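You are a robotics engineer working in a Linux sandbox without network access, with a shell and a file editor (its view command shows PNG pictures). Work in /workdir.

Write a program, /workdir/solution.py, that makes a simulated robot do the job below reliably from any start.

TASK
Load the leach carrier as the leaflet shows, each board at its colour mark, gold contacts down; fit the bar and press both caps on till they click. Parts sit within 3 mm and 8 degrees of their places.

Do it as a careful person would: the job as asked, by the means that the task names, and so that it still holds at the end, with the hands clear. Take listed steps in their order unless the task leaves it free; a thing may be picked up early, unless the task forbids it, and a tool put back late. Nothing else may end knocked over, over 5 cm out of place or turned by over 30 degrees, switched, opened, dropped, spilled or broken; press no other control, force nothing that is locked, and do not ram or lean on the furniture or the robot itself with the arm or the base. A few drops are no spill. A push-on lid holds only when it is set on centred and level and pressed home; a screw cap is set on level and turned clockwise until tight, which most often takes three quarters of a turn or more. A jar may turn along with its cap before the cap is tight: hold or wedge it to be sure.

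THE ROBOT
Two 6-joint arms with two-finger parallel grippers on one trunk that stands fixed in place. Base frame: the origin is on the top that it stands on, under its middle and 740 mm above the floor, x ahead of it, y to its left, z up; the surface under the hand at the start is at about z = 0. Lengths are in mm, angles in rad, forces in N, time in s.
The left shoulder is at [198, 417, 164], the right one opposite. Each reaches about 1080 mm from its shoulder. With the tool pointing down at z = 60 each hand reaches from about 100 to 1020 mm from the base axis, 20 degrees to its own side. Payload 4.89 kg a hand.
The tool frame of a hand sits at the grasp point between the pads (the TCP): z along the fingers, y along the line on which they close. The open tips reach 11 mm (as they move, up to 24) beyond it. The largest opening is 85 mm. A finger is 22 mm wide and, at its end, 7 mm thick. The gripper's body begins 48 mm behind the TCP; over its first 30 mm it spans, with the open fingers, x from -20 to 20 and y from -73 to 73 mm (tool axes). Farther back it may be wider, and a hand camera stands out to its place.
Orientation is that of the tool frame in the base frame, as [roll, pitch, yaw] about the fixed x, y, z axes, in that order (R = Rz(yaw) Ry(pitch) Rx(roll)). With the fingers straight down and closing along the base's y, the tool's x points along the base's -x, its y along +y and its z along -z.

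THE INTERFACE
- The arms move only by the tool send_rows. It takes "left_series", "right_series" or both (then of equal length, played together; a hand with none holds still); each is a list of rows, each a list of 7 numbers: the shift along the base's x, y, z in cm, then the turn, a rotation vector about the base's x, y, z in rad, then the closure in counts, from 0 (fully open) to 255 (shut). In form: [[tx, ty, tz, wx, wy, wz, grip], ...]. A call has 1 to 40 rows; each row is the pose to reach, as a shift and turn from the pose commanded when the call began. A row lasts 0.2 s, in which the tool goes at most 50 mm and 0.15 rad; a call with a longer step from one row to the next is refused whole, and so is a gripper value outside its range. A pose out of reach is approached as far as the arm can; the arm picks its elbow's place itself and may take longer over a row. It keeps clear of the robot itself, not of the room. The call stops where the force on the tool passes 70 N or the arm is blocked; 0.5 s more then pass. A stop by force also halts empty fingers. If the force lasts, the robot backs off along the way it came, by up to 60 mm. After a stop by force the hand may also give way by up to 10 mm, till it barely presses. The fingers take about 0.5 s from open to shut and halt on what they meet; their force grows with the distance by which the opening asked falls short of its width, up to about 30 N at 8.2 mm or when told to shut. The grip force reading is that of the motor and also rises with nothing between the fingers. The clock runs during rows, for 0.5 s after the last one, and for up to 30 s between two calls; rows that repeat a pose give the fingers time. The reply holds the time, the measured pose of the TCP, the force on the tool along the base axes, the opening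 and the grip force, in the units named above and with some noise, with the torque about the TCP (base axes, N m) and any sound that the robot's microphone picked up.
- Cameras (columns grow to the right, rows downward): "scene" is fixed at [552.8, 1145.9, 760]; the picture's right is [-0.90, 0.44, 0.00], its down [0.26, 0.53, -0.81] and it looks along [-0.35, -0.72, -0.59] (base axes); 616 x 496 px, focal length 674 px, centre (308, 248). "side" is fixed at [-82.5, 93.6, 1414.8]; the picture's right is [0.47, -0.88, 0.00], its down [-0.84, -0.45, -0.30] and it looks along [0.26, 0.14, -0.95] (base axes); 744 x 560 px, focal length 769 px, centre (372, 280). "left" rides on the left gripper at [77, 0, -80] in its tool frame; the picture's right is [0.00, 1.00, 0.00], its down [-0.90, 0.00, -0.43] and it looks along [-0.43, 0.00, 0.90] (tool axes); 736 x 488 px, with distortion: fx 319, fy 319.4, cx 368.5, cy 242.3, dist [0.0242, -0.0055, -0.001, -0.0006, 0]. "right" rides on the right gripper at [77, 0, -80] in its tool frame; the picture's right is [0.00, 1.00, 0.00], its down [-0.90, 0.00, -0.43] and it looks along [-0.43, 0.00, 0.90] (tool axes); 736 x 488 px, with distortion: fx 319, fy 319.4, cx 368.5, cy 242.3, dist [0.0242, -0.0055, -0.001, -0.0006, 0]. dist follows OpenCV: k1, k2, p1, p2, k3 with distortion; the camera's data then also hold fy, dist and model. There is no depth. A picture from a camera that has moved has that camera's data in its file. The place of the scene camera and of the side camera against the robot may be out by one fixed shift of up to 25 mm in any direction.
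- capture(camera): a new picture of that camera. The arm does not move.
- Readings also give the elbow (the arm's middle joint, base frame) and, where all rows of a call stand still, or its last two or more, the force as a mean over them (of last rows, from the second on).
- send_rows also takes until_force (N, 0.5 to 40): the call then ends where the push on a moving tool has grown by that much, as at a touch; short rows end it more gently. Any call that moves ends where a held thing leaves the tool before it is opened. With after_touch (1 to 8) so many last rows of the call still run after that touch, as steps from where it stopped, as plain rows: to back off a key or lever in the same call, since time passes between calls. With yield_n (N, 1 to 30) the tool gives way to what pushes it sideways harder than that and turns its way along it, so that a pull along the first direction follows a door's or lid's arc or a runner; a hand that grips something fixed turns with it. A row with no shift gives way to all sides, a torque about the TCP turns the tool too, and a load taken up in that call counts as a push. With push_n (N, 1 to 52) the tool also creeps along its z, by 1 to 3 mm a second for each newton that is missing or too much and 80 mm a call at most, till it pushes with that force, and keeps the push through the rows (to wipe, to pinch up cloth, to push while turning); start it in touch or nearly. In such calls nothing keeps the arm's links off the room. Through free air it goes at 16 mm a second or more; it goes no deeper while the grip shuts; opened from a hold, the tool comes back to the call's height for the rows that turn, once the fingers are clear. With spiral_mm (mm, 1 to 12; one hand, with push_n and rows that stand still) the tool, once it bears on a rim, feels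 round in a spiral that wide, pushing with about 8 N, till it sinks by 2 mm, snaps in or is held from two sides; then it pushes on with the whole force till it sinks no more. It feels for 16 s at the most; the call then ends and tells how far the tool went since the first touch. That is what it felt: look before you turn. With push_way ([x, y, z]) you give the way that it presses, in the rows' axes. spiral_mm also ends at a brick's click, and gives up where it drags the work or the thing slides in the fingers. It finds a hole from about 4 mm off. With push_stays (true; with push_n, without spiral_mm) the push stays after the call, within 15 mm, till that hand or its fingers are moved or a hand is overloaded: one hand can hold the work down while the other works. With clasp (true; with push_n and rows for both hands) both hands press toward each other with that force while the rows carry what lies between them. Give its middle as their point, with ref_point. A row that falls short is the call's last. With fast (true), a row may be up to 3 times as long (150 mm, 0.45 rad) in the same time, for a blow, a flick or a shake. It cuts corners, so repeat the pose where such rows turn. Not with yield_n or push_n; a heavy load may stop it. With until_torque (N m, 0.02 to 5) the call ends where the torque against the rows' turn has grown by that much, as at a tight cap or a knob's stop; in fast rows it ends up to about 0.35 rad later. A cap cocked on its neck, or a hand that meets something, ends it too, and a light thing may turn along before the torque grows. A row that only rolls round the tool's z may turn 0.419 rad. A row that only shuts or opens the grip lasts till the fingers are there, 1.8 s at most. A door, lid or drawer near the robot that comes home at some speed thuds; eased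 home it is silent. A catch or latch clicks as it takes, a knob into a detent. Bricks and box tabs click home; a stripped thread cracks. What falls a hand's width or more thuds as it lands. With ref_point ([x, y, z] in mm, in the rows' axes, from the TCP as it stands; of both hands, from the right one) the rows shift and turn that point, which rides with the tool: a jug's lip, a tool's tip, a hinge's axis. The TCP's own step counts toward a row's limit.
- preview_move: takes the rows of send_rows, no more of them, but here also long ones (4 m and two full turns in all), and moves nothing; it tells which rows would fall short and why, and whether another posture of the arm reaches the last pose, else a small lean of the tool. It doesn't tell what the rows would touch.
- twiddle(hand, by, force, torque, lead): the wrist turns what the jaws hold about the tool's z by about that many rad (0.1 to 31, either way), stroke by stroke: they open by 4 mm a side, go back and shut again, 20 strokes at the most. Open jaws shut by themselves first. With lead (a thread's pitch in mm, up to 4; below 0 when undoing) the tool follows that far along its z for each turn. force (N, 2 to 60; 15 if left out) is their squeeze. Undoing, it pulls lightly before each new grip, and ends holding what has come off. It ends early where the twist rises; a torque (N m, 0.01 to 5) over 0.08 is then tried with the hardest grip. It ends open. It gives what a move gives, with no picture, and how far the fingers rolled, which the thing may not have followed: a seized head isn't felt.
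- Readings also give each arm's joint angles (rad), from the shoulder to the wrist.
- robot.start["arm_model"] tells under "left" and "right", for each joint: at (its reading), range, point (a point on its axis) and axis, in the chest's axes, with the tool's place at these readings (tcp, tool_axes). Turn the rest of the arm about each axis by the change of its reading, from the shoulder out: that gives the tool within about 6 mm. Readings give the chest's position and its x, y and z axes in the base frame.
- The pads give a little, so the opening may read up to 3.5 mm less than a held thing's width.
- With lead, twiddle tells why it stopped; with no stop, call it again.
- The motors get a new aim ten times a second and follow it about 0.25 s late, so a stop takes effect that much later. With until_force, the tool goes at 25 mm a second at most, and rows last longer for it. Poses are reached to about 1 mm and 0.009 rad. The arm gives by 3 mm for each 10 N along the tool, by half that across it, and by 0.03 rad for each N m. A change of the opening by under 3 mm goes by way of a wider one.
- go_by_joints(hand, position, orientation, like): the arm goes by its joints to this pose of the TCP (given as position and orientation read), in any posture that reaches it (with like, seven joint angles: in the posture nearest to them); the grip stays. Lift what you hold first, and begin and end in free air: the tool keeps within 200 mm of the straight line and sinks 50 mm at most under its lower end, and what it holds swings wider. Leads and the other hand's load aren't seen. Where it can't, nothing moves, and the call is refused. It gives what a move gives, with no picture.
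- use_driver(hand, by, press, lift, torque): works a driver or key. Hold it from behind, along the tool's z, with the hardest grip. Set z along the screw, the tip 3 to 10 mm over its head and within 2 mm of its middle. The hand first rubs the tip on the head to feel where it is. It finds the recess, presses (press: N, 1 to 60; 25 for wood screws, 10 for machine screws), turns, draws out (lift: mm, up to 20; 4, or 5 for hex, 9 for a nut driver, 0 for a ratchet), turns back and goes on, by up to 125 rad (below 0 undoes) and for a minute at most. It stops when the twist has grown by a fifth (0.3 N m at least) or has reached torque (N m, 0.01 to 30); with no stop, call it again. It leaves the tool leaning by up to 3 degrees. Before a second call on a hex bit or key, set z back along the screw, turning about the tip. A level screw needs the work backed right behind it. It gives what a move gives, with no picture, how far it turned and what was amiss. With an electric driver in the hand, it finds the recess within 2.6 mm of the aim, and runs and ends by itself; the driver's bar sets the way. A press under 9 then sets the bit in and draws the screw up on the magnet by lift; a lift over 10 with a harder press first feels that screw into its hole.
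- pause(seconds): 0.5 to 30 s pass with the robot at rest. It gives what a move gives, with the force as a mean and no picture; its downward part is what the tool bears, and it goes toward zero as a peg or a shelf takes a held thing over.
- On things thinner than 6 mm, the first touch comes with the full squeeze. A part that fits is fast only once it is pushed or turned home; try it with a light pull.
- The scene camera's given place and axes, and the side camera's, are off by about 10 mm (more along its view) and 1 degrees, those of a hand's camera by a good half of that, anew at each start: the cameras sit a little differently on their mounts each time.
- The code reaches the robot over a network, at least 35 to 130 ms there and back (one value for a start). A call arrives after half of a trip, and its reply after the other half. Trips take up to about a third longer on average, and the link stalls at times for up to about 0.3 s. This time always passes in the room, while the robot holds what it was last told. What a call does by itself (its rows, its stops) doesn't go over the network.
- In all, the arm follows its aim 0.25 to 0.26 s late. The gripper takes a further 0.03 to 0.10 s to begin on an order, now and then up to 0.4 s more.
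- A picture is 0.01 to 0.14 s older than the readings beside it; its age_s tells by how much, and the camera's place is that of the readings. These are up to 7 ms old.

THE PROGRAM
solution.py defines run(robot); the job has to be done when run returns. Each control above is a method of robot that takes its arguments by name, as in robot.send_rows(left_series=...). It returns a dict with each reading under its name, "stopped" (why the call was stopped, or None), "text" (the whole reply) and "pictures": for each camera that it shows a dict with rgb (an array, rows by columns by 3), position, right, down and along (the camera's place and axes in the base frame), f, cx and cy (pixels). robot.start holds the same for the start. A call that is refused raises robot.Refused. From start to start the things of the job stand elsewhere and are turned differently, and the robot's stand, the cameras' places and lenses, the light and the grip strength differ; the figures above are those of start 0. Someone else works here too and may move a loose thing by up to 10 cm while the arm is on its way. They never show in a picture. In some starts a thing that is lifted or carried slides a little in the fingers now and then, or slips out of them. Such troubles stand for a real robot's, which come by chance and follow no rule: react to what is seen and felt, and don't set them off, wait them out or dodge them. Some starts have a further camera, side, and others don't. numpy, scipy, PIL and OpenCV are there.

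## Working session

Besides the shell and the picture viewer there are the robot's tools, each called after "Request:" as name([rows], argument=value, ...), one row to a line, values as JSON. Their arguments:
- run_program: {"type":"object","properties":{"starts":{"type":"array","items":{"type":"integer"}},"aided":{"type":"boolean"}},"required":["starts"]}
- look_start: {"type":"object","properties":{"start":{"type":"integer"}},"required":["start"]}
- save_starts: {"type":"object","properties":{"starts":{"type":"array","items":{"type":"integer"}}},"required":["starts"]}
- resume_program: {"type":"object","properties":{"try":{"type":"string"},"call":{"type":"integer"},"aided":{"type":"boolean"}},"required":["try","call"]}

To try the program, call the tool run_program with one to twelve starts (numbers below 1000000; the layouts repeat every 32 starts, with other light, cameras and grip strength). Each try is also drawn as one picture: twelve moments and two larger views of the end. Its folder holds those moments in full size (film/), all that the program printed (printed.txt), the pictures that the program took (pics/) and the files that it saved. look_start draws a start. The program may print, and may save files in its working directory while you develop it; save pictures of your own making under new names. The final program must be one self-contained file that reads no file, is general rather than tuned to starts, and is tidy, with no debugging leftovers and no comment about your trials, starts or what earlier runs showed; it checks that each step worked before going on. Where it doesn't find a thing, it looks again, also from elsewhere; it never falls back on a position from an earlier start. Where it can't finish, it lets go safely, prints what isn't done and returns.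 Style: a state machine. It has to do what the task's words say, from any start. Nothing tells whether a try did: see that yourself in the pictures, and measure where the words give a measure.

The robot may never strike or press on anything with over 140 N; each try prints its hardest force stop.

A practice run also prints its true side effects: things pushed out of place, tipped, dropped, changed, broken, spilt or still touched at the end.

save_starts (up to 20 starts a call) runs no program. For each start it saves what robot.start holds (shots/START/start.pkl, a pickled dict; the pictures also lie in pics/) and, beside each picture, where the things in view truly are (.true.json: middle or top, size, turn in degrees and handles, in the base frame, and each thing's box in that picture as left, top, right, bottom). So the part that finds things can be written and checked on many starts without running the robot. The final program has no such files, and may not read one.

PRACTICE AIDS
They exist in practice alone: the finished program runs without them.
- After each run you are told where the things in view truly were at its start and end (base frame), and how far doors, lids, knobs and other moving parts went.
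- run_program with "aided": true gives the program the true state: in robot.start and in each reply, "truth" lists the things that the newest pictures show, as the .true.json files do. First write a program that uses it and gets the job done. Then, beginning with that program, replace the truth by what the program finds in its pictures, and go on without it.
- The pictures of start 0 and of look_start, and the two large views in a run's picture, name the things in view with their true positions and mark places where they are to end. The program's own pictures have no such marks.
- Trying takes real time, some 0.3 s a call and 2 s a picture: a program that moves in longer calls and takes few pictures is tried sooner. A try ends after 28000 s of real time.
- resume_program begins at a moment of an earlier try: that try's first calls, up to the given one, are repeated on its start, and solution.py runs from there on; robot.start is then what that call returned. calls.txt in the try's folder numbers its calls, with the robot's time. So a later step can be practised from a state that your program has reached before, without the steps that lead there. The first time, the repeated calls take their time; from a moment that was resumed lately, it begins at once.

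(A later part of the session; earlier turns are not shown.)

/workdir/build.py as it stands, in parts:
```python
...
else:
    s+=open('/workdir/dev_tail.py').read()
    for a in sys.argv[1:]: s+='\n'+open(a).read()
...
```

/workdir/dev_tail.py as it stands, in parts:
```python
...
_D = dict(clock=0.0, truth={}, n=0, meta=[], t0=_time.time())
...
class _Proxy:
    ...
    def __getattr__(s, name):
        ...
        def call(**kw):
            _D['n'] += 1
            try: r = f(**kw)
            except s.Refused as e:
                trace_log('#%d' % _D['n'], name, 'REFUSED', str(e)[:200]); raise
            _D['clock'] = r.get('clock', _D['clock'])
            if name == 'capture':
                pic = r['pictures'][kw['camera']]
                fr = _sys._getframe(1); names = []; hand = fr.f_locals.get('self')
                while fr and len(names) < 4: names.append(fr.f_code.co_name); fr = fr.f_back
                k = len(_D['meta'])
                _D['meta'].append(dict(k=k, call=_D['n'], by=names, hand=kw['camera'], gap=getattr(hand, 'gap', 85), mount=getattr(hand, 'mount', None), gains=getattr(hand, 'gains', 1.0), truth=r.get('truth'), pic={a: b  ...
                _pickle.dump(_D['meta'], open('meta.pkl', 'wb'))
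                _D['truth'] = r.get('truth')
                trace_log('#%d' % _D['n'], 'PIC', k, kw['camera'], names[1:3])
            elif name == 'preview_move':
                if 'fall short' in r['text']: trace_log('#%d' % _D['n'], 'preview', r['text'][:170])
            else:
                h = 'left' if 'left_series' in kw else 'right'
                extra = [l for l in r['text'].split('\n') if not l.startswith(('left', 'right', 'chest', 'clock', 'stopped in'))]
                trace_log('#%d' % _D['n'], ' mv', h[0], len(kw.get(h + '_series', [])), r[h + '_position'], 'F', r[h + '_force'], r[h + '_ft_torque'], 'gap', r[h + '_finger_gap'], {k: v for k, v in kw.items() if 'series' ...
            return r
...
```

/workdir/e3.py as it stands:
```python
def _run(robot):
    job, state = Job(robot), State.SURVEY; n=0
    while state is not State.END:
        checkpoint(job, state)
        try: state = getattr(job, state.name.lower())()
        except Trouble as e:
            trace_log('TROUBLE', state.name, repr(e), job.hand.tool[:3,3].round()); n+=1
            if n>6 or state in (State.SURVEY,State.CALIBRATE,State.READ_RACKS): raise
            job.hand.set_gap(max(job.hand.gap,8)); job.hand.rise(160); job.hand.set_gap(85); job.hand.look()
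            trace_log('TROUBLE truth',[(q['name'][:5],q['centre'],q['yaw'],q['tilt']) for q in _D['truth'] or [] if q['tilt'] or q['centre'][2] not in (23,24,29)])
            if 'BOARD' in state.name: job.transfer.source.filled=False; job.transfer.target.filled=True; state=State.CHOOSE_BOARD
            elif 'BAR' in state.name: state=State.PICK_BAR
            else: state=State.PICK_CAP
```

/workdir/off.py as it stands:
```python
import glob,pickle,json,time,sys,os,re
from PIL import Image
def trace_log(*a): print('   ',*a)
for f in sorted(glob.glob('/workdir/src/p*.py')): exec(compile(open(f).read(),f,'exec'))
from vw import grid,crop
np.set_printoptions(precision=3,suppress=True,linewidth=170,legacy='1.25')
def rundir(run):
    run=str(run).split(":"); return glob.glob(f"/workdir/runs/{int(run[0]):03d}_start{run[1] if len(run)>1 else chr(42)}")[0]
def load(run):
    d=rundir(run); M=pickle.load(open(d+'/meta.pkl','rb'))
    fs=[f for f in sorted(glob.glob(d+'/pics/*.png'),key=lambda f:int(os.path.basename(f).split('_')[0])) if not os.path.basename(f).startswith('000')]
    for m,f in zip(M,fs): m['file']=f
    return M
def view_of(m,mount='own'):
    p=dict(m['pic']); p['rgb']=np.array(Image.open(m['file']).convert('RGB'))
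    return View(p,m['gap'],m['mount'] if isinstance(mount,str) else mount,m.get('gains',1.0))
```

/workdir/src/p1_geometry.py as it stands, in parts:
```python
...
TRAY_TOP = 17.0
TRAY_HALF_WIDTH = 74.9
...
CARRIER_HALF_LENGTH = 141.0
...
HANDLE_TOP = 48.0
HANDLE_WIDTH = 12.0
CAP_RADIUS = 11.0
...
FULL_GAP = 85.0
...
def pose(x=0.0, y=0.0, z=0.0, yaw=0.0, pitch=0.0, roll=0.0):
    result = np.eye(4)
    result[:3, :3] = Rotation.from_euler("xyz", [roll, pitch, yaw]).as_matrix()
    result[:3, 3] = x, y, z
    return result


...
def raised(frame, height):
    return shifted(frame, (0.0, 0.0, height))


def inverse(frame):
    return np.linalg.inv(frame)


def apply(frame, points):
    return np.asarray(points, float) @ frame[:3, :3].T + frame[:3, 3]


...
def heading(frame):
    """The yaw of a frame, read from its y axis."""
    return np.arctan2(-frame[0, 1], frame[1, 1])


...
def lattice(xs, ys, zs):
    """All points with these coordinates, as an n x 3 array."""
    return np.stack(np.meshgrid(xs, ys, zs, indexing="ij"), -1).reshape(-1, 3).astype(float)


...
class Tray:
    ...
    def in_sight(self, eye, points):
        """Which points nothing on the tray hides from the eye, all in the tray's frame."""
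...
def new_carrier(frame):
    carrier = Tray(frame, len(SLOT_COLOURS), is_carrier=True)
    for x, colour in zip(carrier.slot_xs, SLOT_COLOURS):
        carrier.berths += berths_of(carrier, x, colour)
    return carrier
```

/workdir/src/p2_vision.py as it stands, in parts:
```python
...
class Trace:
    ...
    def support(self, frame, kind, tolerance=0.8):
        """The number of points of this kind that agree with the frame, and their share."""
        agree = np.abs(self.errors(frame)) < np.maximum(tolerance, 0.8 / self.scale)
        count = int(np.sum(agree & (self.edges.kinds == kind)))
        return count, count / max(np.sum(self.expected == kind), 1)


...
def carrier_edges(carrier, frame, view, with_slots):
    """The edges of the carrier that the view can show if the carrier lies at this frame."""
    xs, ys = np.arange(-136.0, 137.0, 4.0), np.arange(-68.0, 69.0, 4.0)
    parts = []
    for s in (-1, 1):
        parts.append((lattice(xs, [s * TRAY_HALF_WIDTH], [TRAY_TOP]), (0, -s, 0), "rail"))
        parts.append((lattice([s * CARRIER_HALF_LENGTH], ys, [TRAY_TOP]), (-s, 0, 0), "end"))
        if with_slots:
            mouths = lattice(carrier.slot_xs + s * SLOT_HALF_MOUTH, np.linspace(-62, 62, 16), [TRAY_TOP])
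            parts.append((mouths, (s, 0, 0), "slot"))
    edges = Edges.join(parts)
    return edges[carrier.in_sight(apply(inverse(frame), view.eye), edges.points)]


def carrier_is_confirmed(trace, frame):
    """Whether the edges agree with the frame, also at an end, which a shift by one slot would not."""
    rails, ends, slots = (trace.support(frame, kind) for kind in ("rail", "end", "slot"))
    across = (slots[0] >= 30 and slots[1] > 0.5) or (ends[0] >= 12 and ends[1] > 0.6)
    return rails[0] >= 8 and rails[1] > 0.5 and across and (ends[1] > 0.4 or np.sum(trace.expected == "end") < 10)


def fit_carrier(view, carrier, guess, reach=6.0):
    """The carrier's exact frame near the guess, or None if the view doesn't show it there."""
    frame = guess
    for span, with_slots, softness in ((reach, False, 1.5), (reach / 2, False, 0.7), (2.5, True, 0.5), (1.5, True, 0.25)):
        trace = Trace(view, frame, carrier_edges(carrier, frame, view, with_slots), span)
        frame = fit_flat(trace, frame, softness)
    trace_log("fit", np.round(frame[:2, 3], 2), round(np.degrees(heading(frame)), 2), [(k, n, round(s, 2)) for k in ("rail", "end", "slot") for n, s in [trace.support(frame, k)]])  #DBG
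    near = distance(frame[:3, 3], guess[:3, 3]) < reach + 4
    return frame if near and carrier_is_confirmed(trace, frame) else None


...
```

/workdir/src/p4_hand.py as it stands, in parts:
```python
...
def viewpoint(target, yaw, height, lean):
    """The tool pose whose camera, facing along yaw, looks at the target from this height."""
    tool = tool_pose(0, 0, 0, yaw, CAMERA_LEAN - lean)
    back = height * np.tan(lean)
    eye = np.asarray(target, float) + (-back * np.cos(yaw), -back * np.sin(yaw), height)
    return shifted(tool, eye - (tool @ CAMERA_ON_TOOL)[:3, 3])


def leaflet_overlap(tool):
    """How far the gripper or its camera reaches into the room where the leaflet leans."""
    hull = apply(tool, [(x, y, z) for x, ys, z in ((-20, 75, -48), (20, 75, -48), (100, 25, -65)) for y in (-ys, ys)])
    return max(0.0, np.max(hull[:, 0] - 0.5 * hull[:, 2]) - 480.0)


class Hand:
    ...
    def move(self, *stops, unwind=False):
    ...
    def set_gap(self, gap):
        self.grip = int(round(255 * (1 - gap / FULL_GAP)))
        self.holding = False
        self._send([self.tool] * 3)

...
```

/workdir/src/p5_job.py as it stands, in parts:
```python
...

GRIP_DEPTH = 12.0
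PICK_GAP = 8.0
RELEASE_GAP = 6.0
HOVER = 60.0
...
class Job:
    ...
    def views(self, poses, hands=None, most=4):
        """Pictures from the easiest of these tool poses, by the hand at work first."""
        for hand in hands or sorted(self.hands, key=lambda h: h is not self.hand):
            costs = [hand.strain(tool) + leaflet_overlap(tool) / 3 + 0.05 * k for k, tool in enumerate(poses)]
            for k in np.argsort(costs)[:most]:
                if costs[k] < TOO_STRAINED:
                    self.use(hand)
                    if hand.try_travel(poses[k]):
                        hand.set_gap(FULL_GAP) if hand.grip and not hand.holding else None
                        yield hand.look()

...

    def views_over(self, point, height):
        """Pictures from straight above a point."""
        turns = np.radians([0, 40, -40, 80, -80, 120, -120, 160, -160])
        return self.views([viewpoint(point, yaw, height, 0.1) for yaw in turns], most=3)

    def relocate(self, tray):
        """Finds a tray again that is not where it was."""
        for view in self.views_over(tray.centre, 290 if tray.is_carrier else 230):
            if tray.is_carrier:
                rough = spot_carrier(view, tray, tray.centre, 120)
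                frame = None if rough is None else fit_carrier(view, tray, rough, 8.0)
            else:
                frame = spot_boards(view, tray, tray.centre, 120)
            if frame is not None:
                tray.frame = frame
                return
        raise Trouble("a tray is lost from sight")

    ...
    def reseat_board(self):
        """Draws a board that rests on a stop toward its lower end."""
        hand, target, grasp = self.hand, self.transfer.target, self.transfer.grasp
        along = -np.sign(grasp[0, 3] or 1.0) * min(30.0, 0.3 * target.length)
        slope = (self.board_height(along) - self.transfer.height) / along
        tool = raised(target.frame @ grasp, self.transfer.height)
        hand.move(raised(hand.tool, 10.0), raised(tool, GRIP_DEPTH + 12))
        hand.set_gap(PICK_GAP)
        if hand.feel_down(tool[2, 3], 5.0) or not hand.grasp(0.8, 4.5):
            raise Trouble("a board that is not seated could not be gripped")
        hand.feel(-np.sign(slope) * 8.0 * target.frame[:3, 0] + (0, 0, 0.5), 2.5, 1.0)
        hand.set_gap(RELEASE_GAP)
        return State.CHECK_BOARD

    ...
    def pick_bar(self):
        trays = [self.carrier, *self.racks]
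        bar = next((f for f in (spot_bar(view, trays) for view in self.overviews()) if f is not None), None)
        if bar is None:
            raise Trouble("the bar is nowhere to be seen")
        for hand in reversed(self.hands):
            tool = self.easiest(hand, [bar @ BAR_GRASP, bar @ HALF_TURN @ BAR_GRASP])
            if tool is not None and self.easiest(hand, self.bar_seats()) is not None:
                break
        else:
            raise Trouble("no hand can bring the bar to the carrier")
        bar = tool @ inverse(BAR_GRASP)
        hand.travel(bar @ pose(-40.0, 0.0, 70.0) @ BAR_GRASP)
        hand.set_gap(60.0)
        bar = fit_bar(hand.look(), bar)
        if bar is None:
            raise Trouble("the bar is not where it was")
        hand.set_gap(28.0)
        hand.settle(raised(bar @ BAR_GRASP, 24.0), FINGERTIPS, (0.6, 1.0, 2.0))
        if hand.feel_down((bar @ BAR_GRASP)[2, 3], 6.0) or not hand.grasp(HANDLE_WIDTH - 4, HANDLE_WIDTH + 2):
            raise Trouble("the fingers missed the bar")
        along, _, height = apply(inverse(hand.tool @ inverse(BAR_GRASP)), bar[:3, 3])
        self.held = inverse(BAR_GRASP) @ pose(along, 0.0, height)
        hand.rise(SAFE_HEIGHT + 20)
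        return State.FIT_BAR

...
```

```bash
cd /workdir && python3 - <<'E'
p='/workdir/src/p2_vision.py'; s=open(p).read()
s=s.replace('''    parts = []
    for s in (-1, 1):
        parts.append((lattice(xs, [s * TRAY_HALF_WIDTH], [TRAY_TOP]), (0, -s, 0), "rail"))
        parts.append((lattice([s * CARRIER_HALF_LENGTH], ys, [TRAY_TOP]), (-s, 0, 0), "end"))
''','''    eye, parts = apply(inverse(frame), view.eye), []
    for s in (-1, 1):
        # The ends are bevelled: a steep view shows the bevel's foot, a flat one its top.
        steep = CARRIER_HALF_LENGTH - s * eye[0] < 0.6 * (eye[2] - TRAY_TOP)
        x, z = (CARRIER_HALF_LENGTH + 1.5, TRAY_TOP - 2.5) if steep else (CARRIER_HALF_LENGTH, TRAY_TOP)
        parts.append((lattice([s * x], ys, [z]), (-s, 0, 0), "end"))
        parts.append((lattice(xs, [s * TRAY_HALF_WIDTH], [TRAY_TOP]), (0, -s, 0), "rail"))
''').replace("carrier.in_sight(apply(inverse(frame), view.eye), edges.points)","carrier.in_sight(eye, edges.points)")
a=s.index('def carrier_is_confirmed'); b=s.index('def fit_carrier')
s=s[:a]+'''def carrier_is_confirmed(trace, frame):
    """Whether enough edges are in view and all kinds agree with the frame, which a shift by a slot would not."""
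    counts = {}
    for kind, least in (("rail", 0.7), ("end", 0.45), ("slot", 0.55)):
        counts[kind], share = trace.support(frame, kind, 1.2 if kind == "end" else 0.8)
        if share < least and np.sum(trace.expected == kind) >= 10:
            return False
    return counts["rail"] >= 8 and (counts["slot"] >= 30 or counts["end"] >= 12)


'''+s[b:]
open(p,'w').write(s)
p='/workdir/src/p1_geometry.py'; s=open(p).read()
s=s.replace('HANDLE_WIDTH = 12.0','HANDLE_WIDTH = 14.0')
open(p,'w').write(s)
p='/workdir/src/p5_job.py'; s=open(p).read()
s=s.replace('GRIP_DEPTH = 12.0\nPICK_GAP = 8.0\nRELEASE_GAP = 6.0','GRIP_DEPTH = 16.0\nPICK_GAP = 6.5\nRELEASE_GAP = 5.7')
s=s.replace('''        hand.set_gap(60.0)
        bar = fit_bar''','''        hand.set_gap(FULL_GAP)
        bar = fit_bar''')
s=s.replace('''    def views_over(self, point, height):
        """Pictures from straight above a point."""
        turns = np.radians([0, 40, -40, 80, -80, 120, -120, 160, -160])
        return self.views([viewpoint(point, yaw, height, 0.1) for yaw in turns], most=3)
''','''    def views_over(self, point, height, yaw=0.0):
        """Pictures from straight above a point, facing along yaw or against it if that is easy."""
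        turns = np.radians([0, 180, 25, -25, 155, -155, 55, -55, 125, -125, 90, -90])
        return self.views([viewpoint(point, yaw + turn, height, 0.1) for turn in turns], most=3)
''')
s=s.replace("self.views_over(tray.centre, 290 if tray.is_carrier else 230)","self.views_over(tray.centre, 290 if tray.is_carrier else 230, heading(tray.frame) + np.pi / 2)")
s=s.replace("leaflet_overlap(tool) / 3 + 0.05 * k","leaflet_overlap(tool) / 3 + 0.15 * k")
s=s.replace('''        tool = raised(target.frame @ grasp, self.transfer.height)
        hand.move(raised(hand.tool, 10.0), raised(tool, GRIP_DEPTH + 12))''','''        tool = raised(target.frame @ grasp, self.transfer.height + GRIP_DEPTH - 10.0)
        hand.move(raised(hand.tool, 10.0), raised(tool, 22.0))''')
open(p,'w').write(s)
p='/workdir/dev_tail.py'; s=open(p).read()
s=s.replace('''            _D['n'] += 1
''','''            _D['n'] += 1
            if _D['n'] > _D.get('cap', 1000): raise SystemError('call cap')
''')
s=s.replace('''            return r
''','''                hd = _sys._getframe(1).f_locals.get('self')
                if r.get('truth') and getattr(hd, 'holding', False):
                    ro, pi_, ya = r[h + '_orientation']; T = inverse(pose(*r[h + '_position'], ya, pi_, ro))
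                    q = min(r['truth'], key=lambda q: np.linalg.norm(apply(T, q['centre']) * (0.3, 2, 1) - (0, 0, 25)))
                    trace_log('INHAND', q['name'][:5], apply(T, q['centre']).round().astype(int), q['tilt'], 'z', q['foot_top_z'][0])
            return r
''')
open(p,'w').write(s)
E
cat > t7.py <<'E'
exec(open('off.py').read())
last=[None]
def trace_log(*a): last[0]=a
for r,ks in (('18:1',[48,49,15,20]),('18:2',[19,20,15]),('18:5',[21,19,22,23])):
  M=load(r)
  log=open(rundir(r)+'/log.txt').read().splitlines()
  for k in ks:
    i=[j for j,l in enumerate(log) if f'PIC {k} ' in l][0]
    l=[l for l in log[i+1:i+3] if ' fit ' in l]
    if not l: continue
    w=re.findall(r'-?[\d.]+',l[0]); f=pose(float(w[1]),float(w[2]),0,np.radians(float(w[3])))
    c=new_carrier(f)
    for b in c.berths: b.filled = (k>40 and b.x<100) or b.colour=='yellow'
    print(r,k,fit_carrier(view_of(M[k]),c,f) is not None,*last[0])
E
python3 t7.py; python3 build.py e3.py
```

```text
18:1 48 True fit [327.31 133.09] -89.26 [('rail', 53, 0.98), ('end', 17, 1.0), ('slot', 64, 0.8)]
18:1 49 True fit [327.28 133.13] -89.21 [('rail', 105, 1.0), ('end', 53, 0.98), ('slot', 161, 0.9)]
18:1 15 True fit [327.99 133.15] -89.27 [('rail', 93, 1.0), ('end', 48, 1.0), ('slot', 297, 0.99)]
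18:2 19 True fit [316.93 128.96] -89.86 [('rail', 92, 0.99), ('end', 21, 0.95), ('slot', 232, 0.9)]
18:2 20 True fit [316.85 129.02] -89.82 [('rail', 111, 1.0), ('end', 54, 1.0), ('slot', 223, 0.77)]
18:2 15 True fit [316.84 128.73] -89.77 [('rail', 114, 1.0), ('end', 45, 1.0), ('slot', 283, 0.92)]
18:5 21 True fit [192.72 132.16] -175.75 [('rail', 95, 1.0), ('end', 26, 1.0), ('slot', 243, 0.89)]
18:5 19 True fit [193.04 132.41] -175.77 [('rail', 104, 1.0), ('end', 31, 1.0), ('slot', 254, 0.91)]
18:5 22 False fit [132.04 127.74] -175.73 [('rail', 105, 0.81), ('end', 0, 0.0), ('slot', 73, 0.24)]
18:5 23 False fit [128.49 127.55] -175.66 [('rail', 78, 0.82), ('end', 19, 0.76), ('slot', 23, 0.08)]
1578 lines
```

Request:
run_program(starts=[2,3,4,5,6,7], aided=true)

```text
start 2: the program ran to its end; ended at 691 s after 462 calls; force stops 0; side effects: none; picture: runs/019_start2/film.png
truly, at the start (base frame, mm): leach carrier middle [317.0, 129.0, 29.0], turned -90.0 degrees; green desktop board middle [314.0, 415.0, 23.0], turned 3.0 degrees; green desktop board middle [319.0, 327.0, 23.0], turned 3.0 degrees; green desktop board middle [421.0, -94.0, 23.0], turned 14.0 degrees; yellow divider middle [318.0, 349.0, 23.0], turned 3.0 degrees; blue laptop board middle [280.0, 391.0, 23.0], turned 3.0 degrees; blue laptop board middle [352.0, 395.0, 23.0], turned 3.0 degrees; blue laptop board middle [380.0, -81.0, 23.0], turned 14.0 degrees; blue laptop board middle [450.0, -64.0, 23.0], turned 14.0 degrees; blue laptop board middle [401.0, -166.0, 23.0], turned 14.0 degrees; blue laptop board middle [471.0, -149.0, 23.0], turned 14.0 degrees; yellow divider middle [426.0, -115.0, 23.0], turned 14.0 degrees; red desktop board middle [313.0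, 437.0, 23.0], turned 3.0 degrees; red desktop board middle [317.0, 371.0, 23.0], turned 3.0 degrees; red desktop board middle [431.0, -136.0, 23.0], turned 14.0 degrees; grey clamp bar middle [469.0, 143.0, 24.0], turned -77.0 degrees
truly, at the end (base frame, mm): leach carrier middle [317.0, 129.0, 29.0], turned -90.0 degrees; green desktop board middle [316.0, 209.0, 23.0], turned 0.0 degrees; green desktop board middle [316.0, 189.0, 23.0], turned 0.0 degrees; green desktop board middle [316.0, 229.0, 23.0], turned 0.0 degrees; yellow divider middle [316.0, 169.0, 23.0], turned 0.0 degrees; blue laptop board middle [281.0, 149.0, 23.0], turned 0.0 degrees; blue laptop board middle [353.0, 149.0, 23.0], turned 0.0 degrees; blue laptop board middle [353.0, 130.0, 23.0], turned 0.0 degrees; blue laptop board middle [352.0, 110.0, 23.0], turned 0.0 degrees; blue laptop board middle [281.0, 109.0, 23.0], turned -180.0 degrees; blue laptop board middle [280.0, 130.0, 23.0], turned -180.0 degrees; yellow divider middle [318.0, 89.0, 23.0], turned 0.0 degrees; red desktop board middle [317.0, 69.0, 23.0], turned 0.0 degrees; red desktop board middle [316.0, 49.0, 23.0], turned 0.0 degrees; red desktop board middle [317.0, 29.0, 23.0], turned 0.0 degrees; grey clamp bar middle [316.0, 129.0, 63.0], turned -90.0 degrees
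calls 462 pics 53 real 522

start 3: the program ran to its end; ended at 761 s after 522 calls; force stops 0; side effects: none; picture: runs/019_start3/film.png
truly, at the start (base frame, mm): leach carrier middle [320.0, 120.0, 29.0], turned -80.0 degrees; green desktop board middle [301.0, 421.0, 23.0], turned 0.0 degrees; green desktop board middle [301.0, 333.0, 23.0], turned 0.0 degrees; green desktop board middle [334.0, -86.0, 23.0], turned 2.0 degrees; yellow divider middle [301.0, 355.0, 23.0], turned 0.0 degrees; blue laptop board middle [265.0, 399.0, 23.0], turned 0.0 degrees; blue laptop board middle [337.0, 399.0, 23.0], turned 0.0 degrees; blue laptop board middle [297.0, -65.0, 23.0], turned 2.0 degrees; blue laptop board middle [369.0, -63.0, 23.0], turned 2.0 degrees; blue laptop board middle [299.0, -153.0, 23.0], turned 2.0 degrees; blue laptop board middle [371.0, -151.0, 23.0], turned 2.0 degrees; yellow divider middle [334.0, -108.0, 23.0], turned 2.0 degrees; red desktop board middle [301.0, 443.0, 23.0], turned 0.0 degrees; red desktop board middle [301.0, 377.0, 23.0], turned 0.0 degrees; red desktop board middle [335.0, -130.0, 23.0], turned 2.0 degrees; grey clamp bar middle [496.0, 86.0, 24.0], turned -92.0 degrees
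truly, at the end (base frame, mm): leach carrier middle [320.0, 120.0, 29.0], turned -79.0 degrees; green desktop board middle [305.0, 199.0, 23.0], turned 11.0 degrees; green desktop board middle [309.0, 179.0, 23.0], turned 11.0 degrees; green desktop board middle [301.0, 218.0, 23.0], turned 11.0 degrees; yellow divider middle [327.0, 80.0, 23.0], turned -169.0 degrees; blue laptop board middle [280.0, 132.0, 23.0], turned 11.0 degrees; blue laptop board middle [352.0, 146.0, 23.0], turned 11.0 degrees; blue laptop board middle [354.0, 126.0, 23.0], turned 11.0 degrees; blue laptop board middle [360.0, 107.0, 23.0], turned 11.0 degrees; blue laptop board middle [289.0, 94.0, 23.0], turned -170.0 degrees; blue laptop board middle [284.0, 113.0, 23.0], turned -169.0 degrees; yellow divider middle [313.0, 159.0, 23.0], turned 11.0 degrees; red desktop board middle [331.0, 61.0, 23.0], turned 11.0 degrees; red desktop board middle [335.0, 41.0, 23.0], turned 11.0 degrees; red desktop board middle [338.0, 22.0, 23.0], turned 11.0 degrees; grey clamp bar middle [320.0, 119.0, 63.0], turned -80.0 degrees
calls 522 pics 60 real 565

start 4: the program ran to its end; ended at 1597 s after 1000 calls; force stops 0; side effects: none; picture: runs/019_start4/film.png
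truly, at the start (base frame, mm): leach carrier middle [340.0, 139.0, 29.0], turned 88.0 degrees; green desktop board middle [385.0, 424.0, 23.0], turned -5.0 degrees; green desktop board middle [377.0, 337.0, 23.0], turned -5.0 degrees; green desktop board middle [344.0, -96.0, 23.0], turned 2.0 degrees; yellow divider middle [379.0, 359.0, 23.0], turned -5.0 degrees; blue laptop board middle [347.0, 405.0, 23.0], turned -5.0 degrees; blue laptop board middle [419.0, 399.0, 23.0], turned -5.0 degrees; blue laptop board middle [308.0, -75.0, 23.0], turned 2.0 degrees; blue laptop board middle [380.0, -73.0, 23.0], turned 2.0 degrees; blue laptop board middle [310.0, -163.0, 23.0], turned 2.0 degrees; blue laptop board middle [382.0, -161.0, 23.0], turned 2.0 degrees; yellow divider middle [345.0, -118.0, 23.0], turned 2.0 degrees; red desktop board middle [386.0, 446.0, 23.0], turned -5.0 degrees; red desktop board middle [381.0, 381.0, 23.0], turned -5.0 degrees; red desktop board middle [345.0, -140.0, 23.0], turned 2.0 degrees; grey clamp bar middle [471.0, 136.0, 24.0], turned -93.0 degrees
truly, at the end (base frame, mm): leach carrier middle [339.0, 139.0, 29.0], turned 88.0 degrees; green desktop board middle [336.0, 59.0, 23.0], turned 178.0 degrees; green desktop board middle [338.0, 79.0, 23.0], turned 178.0 degrees; green desktop board middle [345.0, -96.0, 23.0], turned 2.0 degrees; yellow divider middle [340.0, 178.0, 23.0], turned -2.0 degrees; blue laptop board middle [377.0, 158.0, 23.0], turned 178.0 degrees; blue laptop board middle [303.0, 120.0, 23.0], turned 178.0 degrees; blue laptop board middle [308.0, -75.0, 23.0], turned 2.0 degrees; blue laptop board middle [380.0, -73.0, 23.0], turned 2.0 degrees; blue laptop board middle [310.0, -163.0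, 23.0], turned 2.0 degrees; blue laptop board middle [382.0, -161.0, 23.0], turned 2.0 degrees; yellow divider middle [337.0, 98.0, 23.0], turned 178.0 degrees; red desktop board middle [386.0, 448.0, 23.0], turned -5.0 degrees; red desktop board middle [380.0, 382.0, 23.0], turned -5.0 degrees; red desktop board middle [345.0, -140.0, 23.0], turned 2.0 degrees; grey clamp bar middle [471.0, 136.0, 24.0], turned -93.0 degrees
                ~~~~~~~~~~~~~~~~~~~~~~~~~~~~~~~~^^
  File "solution.py", line 1279, in pick_board
    hand.travel(raised(source.frame @ grasp, HOVER))
    ~~~~~~~~~~~^^^^^^^^^^^^^^^^^^^^^^^^^^^^^^^^^^^^^
  File "solution.py", line 1019, in travel
    if not self.try_travel(target):
           ~~~~~~~~~~~~~~~^^^^^^^^
  File "solution.py", line 1012, in try_travel
    stops = self.route(target)
  File "solution.py", line 981, in route
    if self.can_pass([rise, *detour, fall, target], unwind=True):
       ~~~~~~~~~~~~~^^^^^^^^^^^^^^^^^^^^^^^^^^^^^^^^^^^^^^^^^^^^
  File "solution.py", line 971, in can_pass
    reply = self.robot.preview_move(**self._rows(self._path(stops, 150.0, 0.7, unwind)))
  File "solution.py", line 1507, in call
    if _D['n'] > _D.get('cap', 1000): raise SystemError('call cap')
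                                      ^^^^^^^^^^^^^^^^^^^^^^^^^^^^^
SystemError: call cap

calls 1001 pics 150 real 1034

start 5: the program ran to its end; ended at 936 s after 1000 calls; force stops 0; side effects: none; picture: runs/019_start5/film.png
truly, at the start (base frame, mm): leach carrier middle [193.0, 133.0, 29.0], turned -176.0 degrees; green desktop board middle [389.0, 363.0, 23.0], turned -25.0 degrees; green desktop board middle [352.0, 284.0, 23.0], turned -25.0 degrees; green desktop board middle [355.0, -33.0, 23.0], turned -5.0 degrees; yellow divider middle [361.0, 304.0, 23.0], turned -25.0 degrees; blue laptop board middle [347.0, 359.0, 23.0], turned -25.0 degrees; blue laptop board middle [412.0, 328.0, 23.0], turned -25.0 degrees; blue laptop board middle [321.0, -8.0, 23.0], turned -5.0 degrees; blue laptop board middle [393.0, -14.0, 23.0], turned -5.0 degrees; blue laptop board middle [314.0, -96.0, 23.0], turned -5.0 degrees; blue laptop board middle [386.0, -102.0, 23.0], turned -5.0 degrees; yellow divider middle [353.0, -55.0, 23.0], turned -5.0 degrees; red desktop board middle [398.0, 383.0, 23.0], turned -25.0 degrees; red desktop board middle [370.0, 323.0, 23.0], turned -25.0 degrees; red desktop board middle [352.0, -77.0, 23.0], turned -5.0 degrees; grey clamp bar middle [492.0, 59.0, 24.0], turned 82.0 degrees
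truly, at the end (base frame, mm): leach carrier middle [193.0, 133.0, 29.0], turned -176.0 degrees; green desktop board middle [385.0, 352.0, 24.0], turned -25.0 degrees; green desktop board middle [351.0, 281.0, 23.0], turned -25.0 degrees; green desktop board middle [355.0, -33.0, 23.0], turned -5.0 degrees; yellow divider middle [233.0, 135.0, 23.0], turned 94.0 degrees; blue laptop board middle [346.0, 356.0, 23.0], turned -25.0 degrees; blue laptop board middle [411.0, 325.0, 23.0], turned -25.0 degrees; blue laptop board middle [321.0, -8.0, 23.0], turned -5.0 degrees; blue laptop board middle [393.0, -14.0, 23.0], turned -5.0 degrees; blue laptop board middle [314.0, -96.0, 23.0], turned -5.0 degrees; blue laptop board middle [386.0, -102.0, 23.0], turned -5.0 degrees; yellow divider middle [354.0, -55.0, 23.0], turned -5.0 degrees; red desktop board middle [398.0, 381.0, 23.0], turned -25.0 degrees; red desktop board middle [369.0, 321.0, 23.0], turned -25.0 degrees; red desktop board middle [352.0, -77.0, 23.0], turned -5.0 degrees; grey clamp bar middle [492.0, 59.0, 24.0], turned 82.0 degrees
Traceback (most recent call last):
  File "solution.py", line 1561, in run
    try: _run(_Proxy(robot))
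         ~~~~^^^^^^^^^^^^^^^
  File "solution.py", line 1570, in _run
    try: state = getattr(job, state.name.lower())()
                 ~~~~~~~~~~~~~~~~~~~~~~~~~~~~~~~~^^
  File "solution.py", line 1281, in pick_board
    view = hand.look()
  File "solution.py", line 918, in look
    return View(self.robot.capture(camera=self.name)["pictures"][self.name], self.gap, self.mount, self.gains)
                ~~~~~~~~~~~~~~~~~~^^^^^^^^^^^^^^^^^^
  File "solution.py", line 1507, in call
    if _D['n'] > _D.get('cap', 1000): raise SystemError('call cap')
                                      ^^^^^^^^^^^^^^^^^^^^^^^^^^^^^
SystemError: call cap

calls 1001 pics 198 real 758

start 6: the program ran to its end; ended at 1081 s after 707 calls; force stops 0; side effects: none; picture: runs/019_start6/film.png
truly, at the start (base frame, mm): leach carrier middle [342.0, 127.0, 29.0], turned -91.0 degrees; green desktop board middle [283.0, 428.0, 23.0], turned -13.0 degrees; green desktop board middle [264.0, 343.0, 23.0], turned -13.0 degrees; green desktop board middle [303.0, -124.0, 23.0], turned 11.0 degrees; yellow divider middle [268.0, 364.0, 23.0], turned -13.0 degrees; blue laptop board middle [243.0, 415.0, 23.0], turned -13.0 degrees; blue laptop board middle [313.0, 399.0, 23.0], turned -13.0 degrees; blue laptop board middle [263.0, -109.0, 23.0], turned 11.0 degrees; blue laptop board middle [334.0, -96.0, 23.0], turned 11.0 degrees; blue laptop board middle [280.0, -196.0, 23.0], turned 11.0 degrees; blue laptop board middle [350.0, -182.0, 23.0], turned 11.0 degrees; yellow divider middle [307.0, -146.0, 23.0], turned 11.0 degrees; red desktop board middle [288.0, 450.0, 23.0], turned -13.0 degrees; red desktop board middle [273.0, 386.0, 23.0], turned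 -13.0 degrees; red desktop board middle [311.0, -167.0, 23.0], turned 11.0 degrees; grey clamp bar middle [491.0, 317.0, 24.0], turned -92.0 degrees
truly, at the end (base frame, mm): leach carrier middle [342.0, 127.0, 29.0], turned -91.0 degrees; green desktop board middle [344.0, 207.0, 23.0], turned -1.0 degrees; green desktop board middle [342.0, 187.0, 23.0], turned -1.0 degrees; green desktop board middle [345.0, 227.0, 23.0], turned -1.0 degrees; yellow divider middle [343.0, 166.0, 23.0], turned 179.0 degrees; blue laptop board middle [305.0, 127.0, 23.0], turned -1.0 degrees; blue laptop board middle [306.0, 147.0, 23.0], turned -1.0 degrees; blue laptop board middle [378.0, 126.0, 23.0], turned -1.0 degrees; blue laptop board middle [378.0, 106.0, 23.0], turned -1.0 degrees; blue laptop board middle [378.0, 146.0, 23.0], turned 179.0 degrees; blue laptop board middle [306.0, 107.0, 23.0], turned 179.0 degrees; yellow divider middle [342.0, 86.0, 23.0], turned -1.0 degrees; red desktop board middle [339.0, 27.0, 23.0], turned -1.0 degrees; red desktop board middle [340.0, 47.0, 23.0], turned -1.0 degrees; red desktop board middle [341.0, 67.0, 23.0], turned -1.0 degrees; grey clamp bar middle [227.0, 234.0, 43.0], turned -150.0 degrees
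Traceback (most recent call last):
  File "solution.py", line 1561, in run
    try: _run(_Proxy(robot))
         ~~~~^^^^^^^^^^^^^^^
  File "solution.py", line 1570, in _run
    try: state = getattr(job, state.name.lower())()
                 ~~~~~~~~~~~~~~~~~~~~~~~~~~~~~~~~^^
  File "solution.py", line 1452, in pick_cap
    raise Trouble("a cap is not where it was")
<run_path>.Trouble: a cap is not where it was

calls 707 pics 104 real 770

start 7: the program ran to its end; ended at 708 s after 501 calls; force stops 0; side effects: none; picture: runs/019_start7/film.png
truly, at the start (base frame, mm): leach carrier middle [252.0, 116.0, 29.0], turned -64.0 degrees; green desktop board middle [363.0, 439.0, 23.0], turned 4.0 degrees; green desktop board middle [369.0, 352.0, 23.0], turned 4.0 degrees; green desktop board middle [357.0, -125.0, 23.0], turned 20.0 degrees; yellow divider middle [368.0, 373.0, 23.0], turned 4.0 degrees; blue laptop board middle [329.0, 415.0, 23.0], turned 4.0 degrees; blue laptop board middle [401.0, 420.0, 23.0], turned 4.0 degrees; blue laptop board middle [315.0, -116.0, 23.0], turned 20.0 degrees; blue laptop board middle [383.0, -92.0, 23.0], turned 20.0 degrees; blue laptop board middle [345.0, -199.0, 23.0], turned 20.0 degrees; blue laptop board middle [413.0, -175.0, 23.0], turned 20.0 degrees; yellow divider middle [364.0, -146.0, 23.0], turned 20.0 degrees; red desktop board middle [362.0, 461.0, 23.0], turned 4.0 degrees; red desktop board middle [366.0, 395.0, 23.0], turned 4.0 degrees; red desktop board middle [372.0, -166.0, 23.0], turned 20.0 degrees; grey clamp bar middle [437.0, 166.0, 24.0], turned -86.0 degrees
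truly, at the end (base frame, mm): leach carrier middle [253.0, 116.0, 29.0], turned -63.0 degrees; green desktop board middle [218.0, 186.0, 23.0], turned 27.0 degrees; green desktop board middle [226.0, 169.0, 23.0], turned 26.0 degrees; green desktop board middle [207.0, 205.0, 23.0], turned 26.0 degrees; yellow divider middle [234.0, 152.0, 23.0], turned 27.0 degrees; blue laptop board middle [285.0, 133.0, 23.0], turned 27.0 degrees; blue laptop board middle [275.0, 149.0, 23.0], turned 27.0 degrees; blue laptop board middle [212.0, 118.0, 23.0], turned 27.0 degrees; blue laptop board middle [293.0, 114.0, 23.0], turned 27.0 degrees; blue laptop board middle [336.0, -188.0, 25.0], turned 21.0 degrees; blue laptop board middle [229.0, 81.0, 23.0], turned -154.0 degrees; yellow divider middle [271.0, 80.0, 23.0], turned 27.0 degrees; red desktop board middle [279.0, 61.0, 23.0], turned 27.0 degrees; red desktop board middle [287.0, 44.0, 23.0], turned 27.0 degrees; red desktop board middle [370.0, -161.0, 23.0], turned 21.0 degrees; grey clamp bar middle [253.0, 115.0, 63.0], turned -64.0 degrees
calls 501 pics 62 real 533
```

```bash
cd /workdir && ls && wc -l src/*.py
```

```text
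ba.py
build.py
dev_tail.py
devlib.py
e1.py
e2.py
e3.py
exp.py
geo.py
meas.py
meas2.py
meas3.py
meas4.py
mont.py
off.py
pics
runs
shots
show.py
solution.py
src
start0
summ.py
survey.py
survey2.py
t1.py
t2.py
t3.py
t4.py
t5.py
t6.py
t7.py
top.py
truths.json
v
vw.py
x1.npy
  228 src/p1_geometry.py
  351 src/p2_vision.py
  282 src/p3_parts.py
  191 src/p4_hand.py
  439 src/p5_job.py
 1491 total
```

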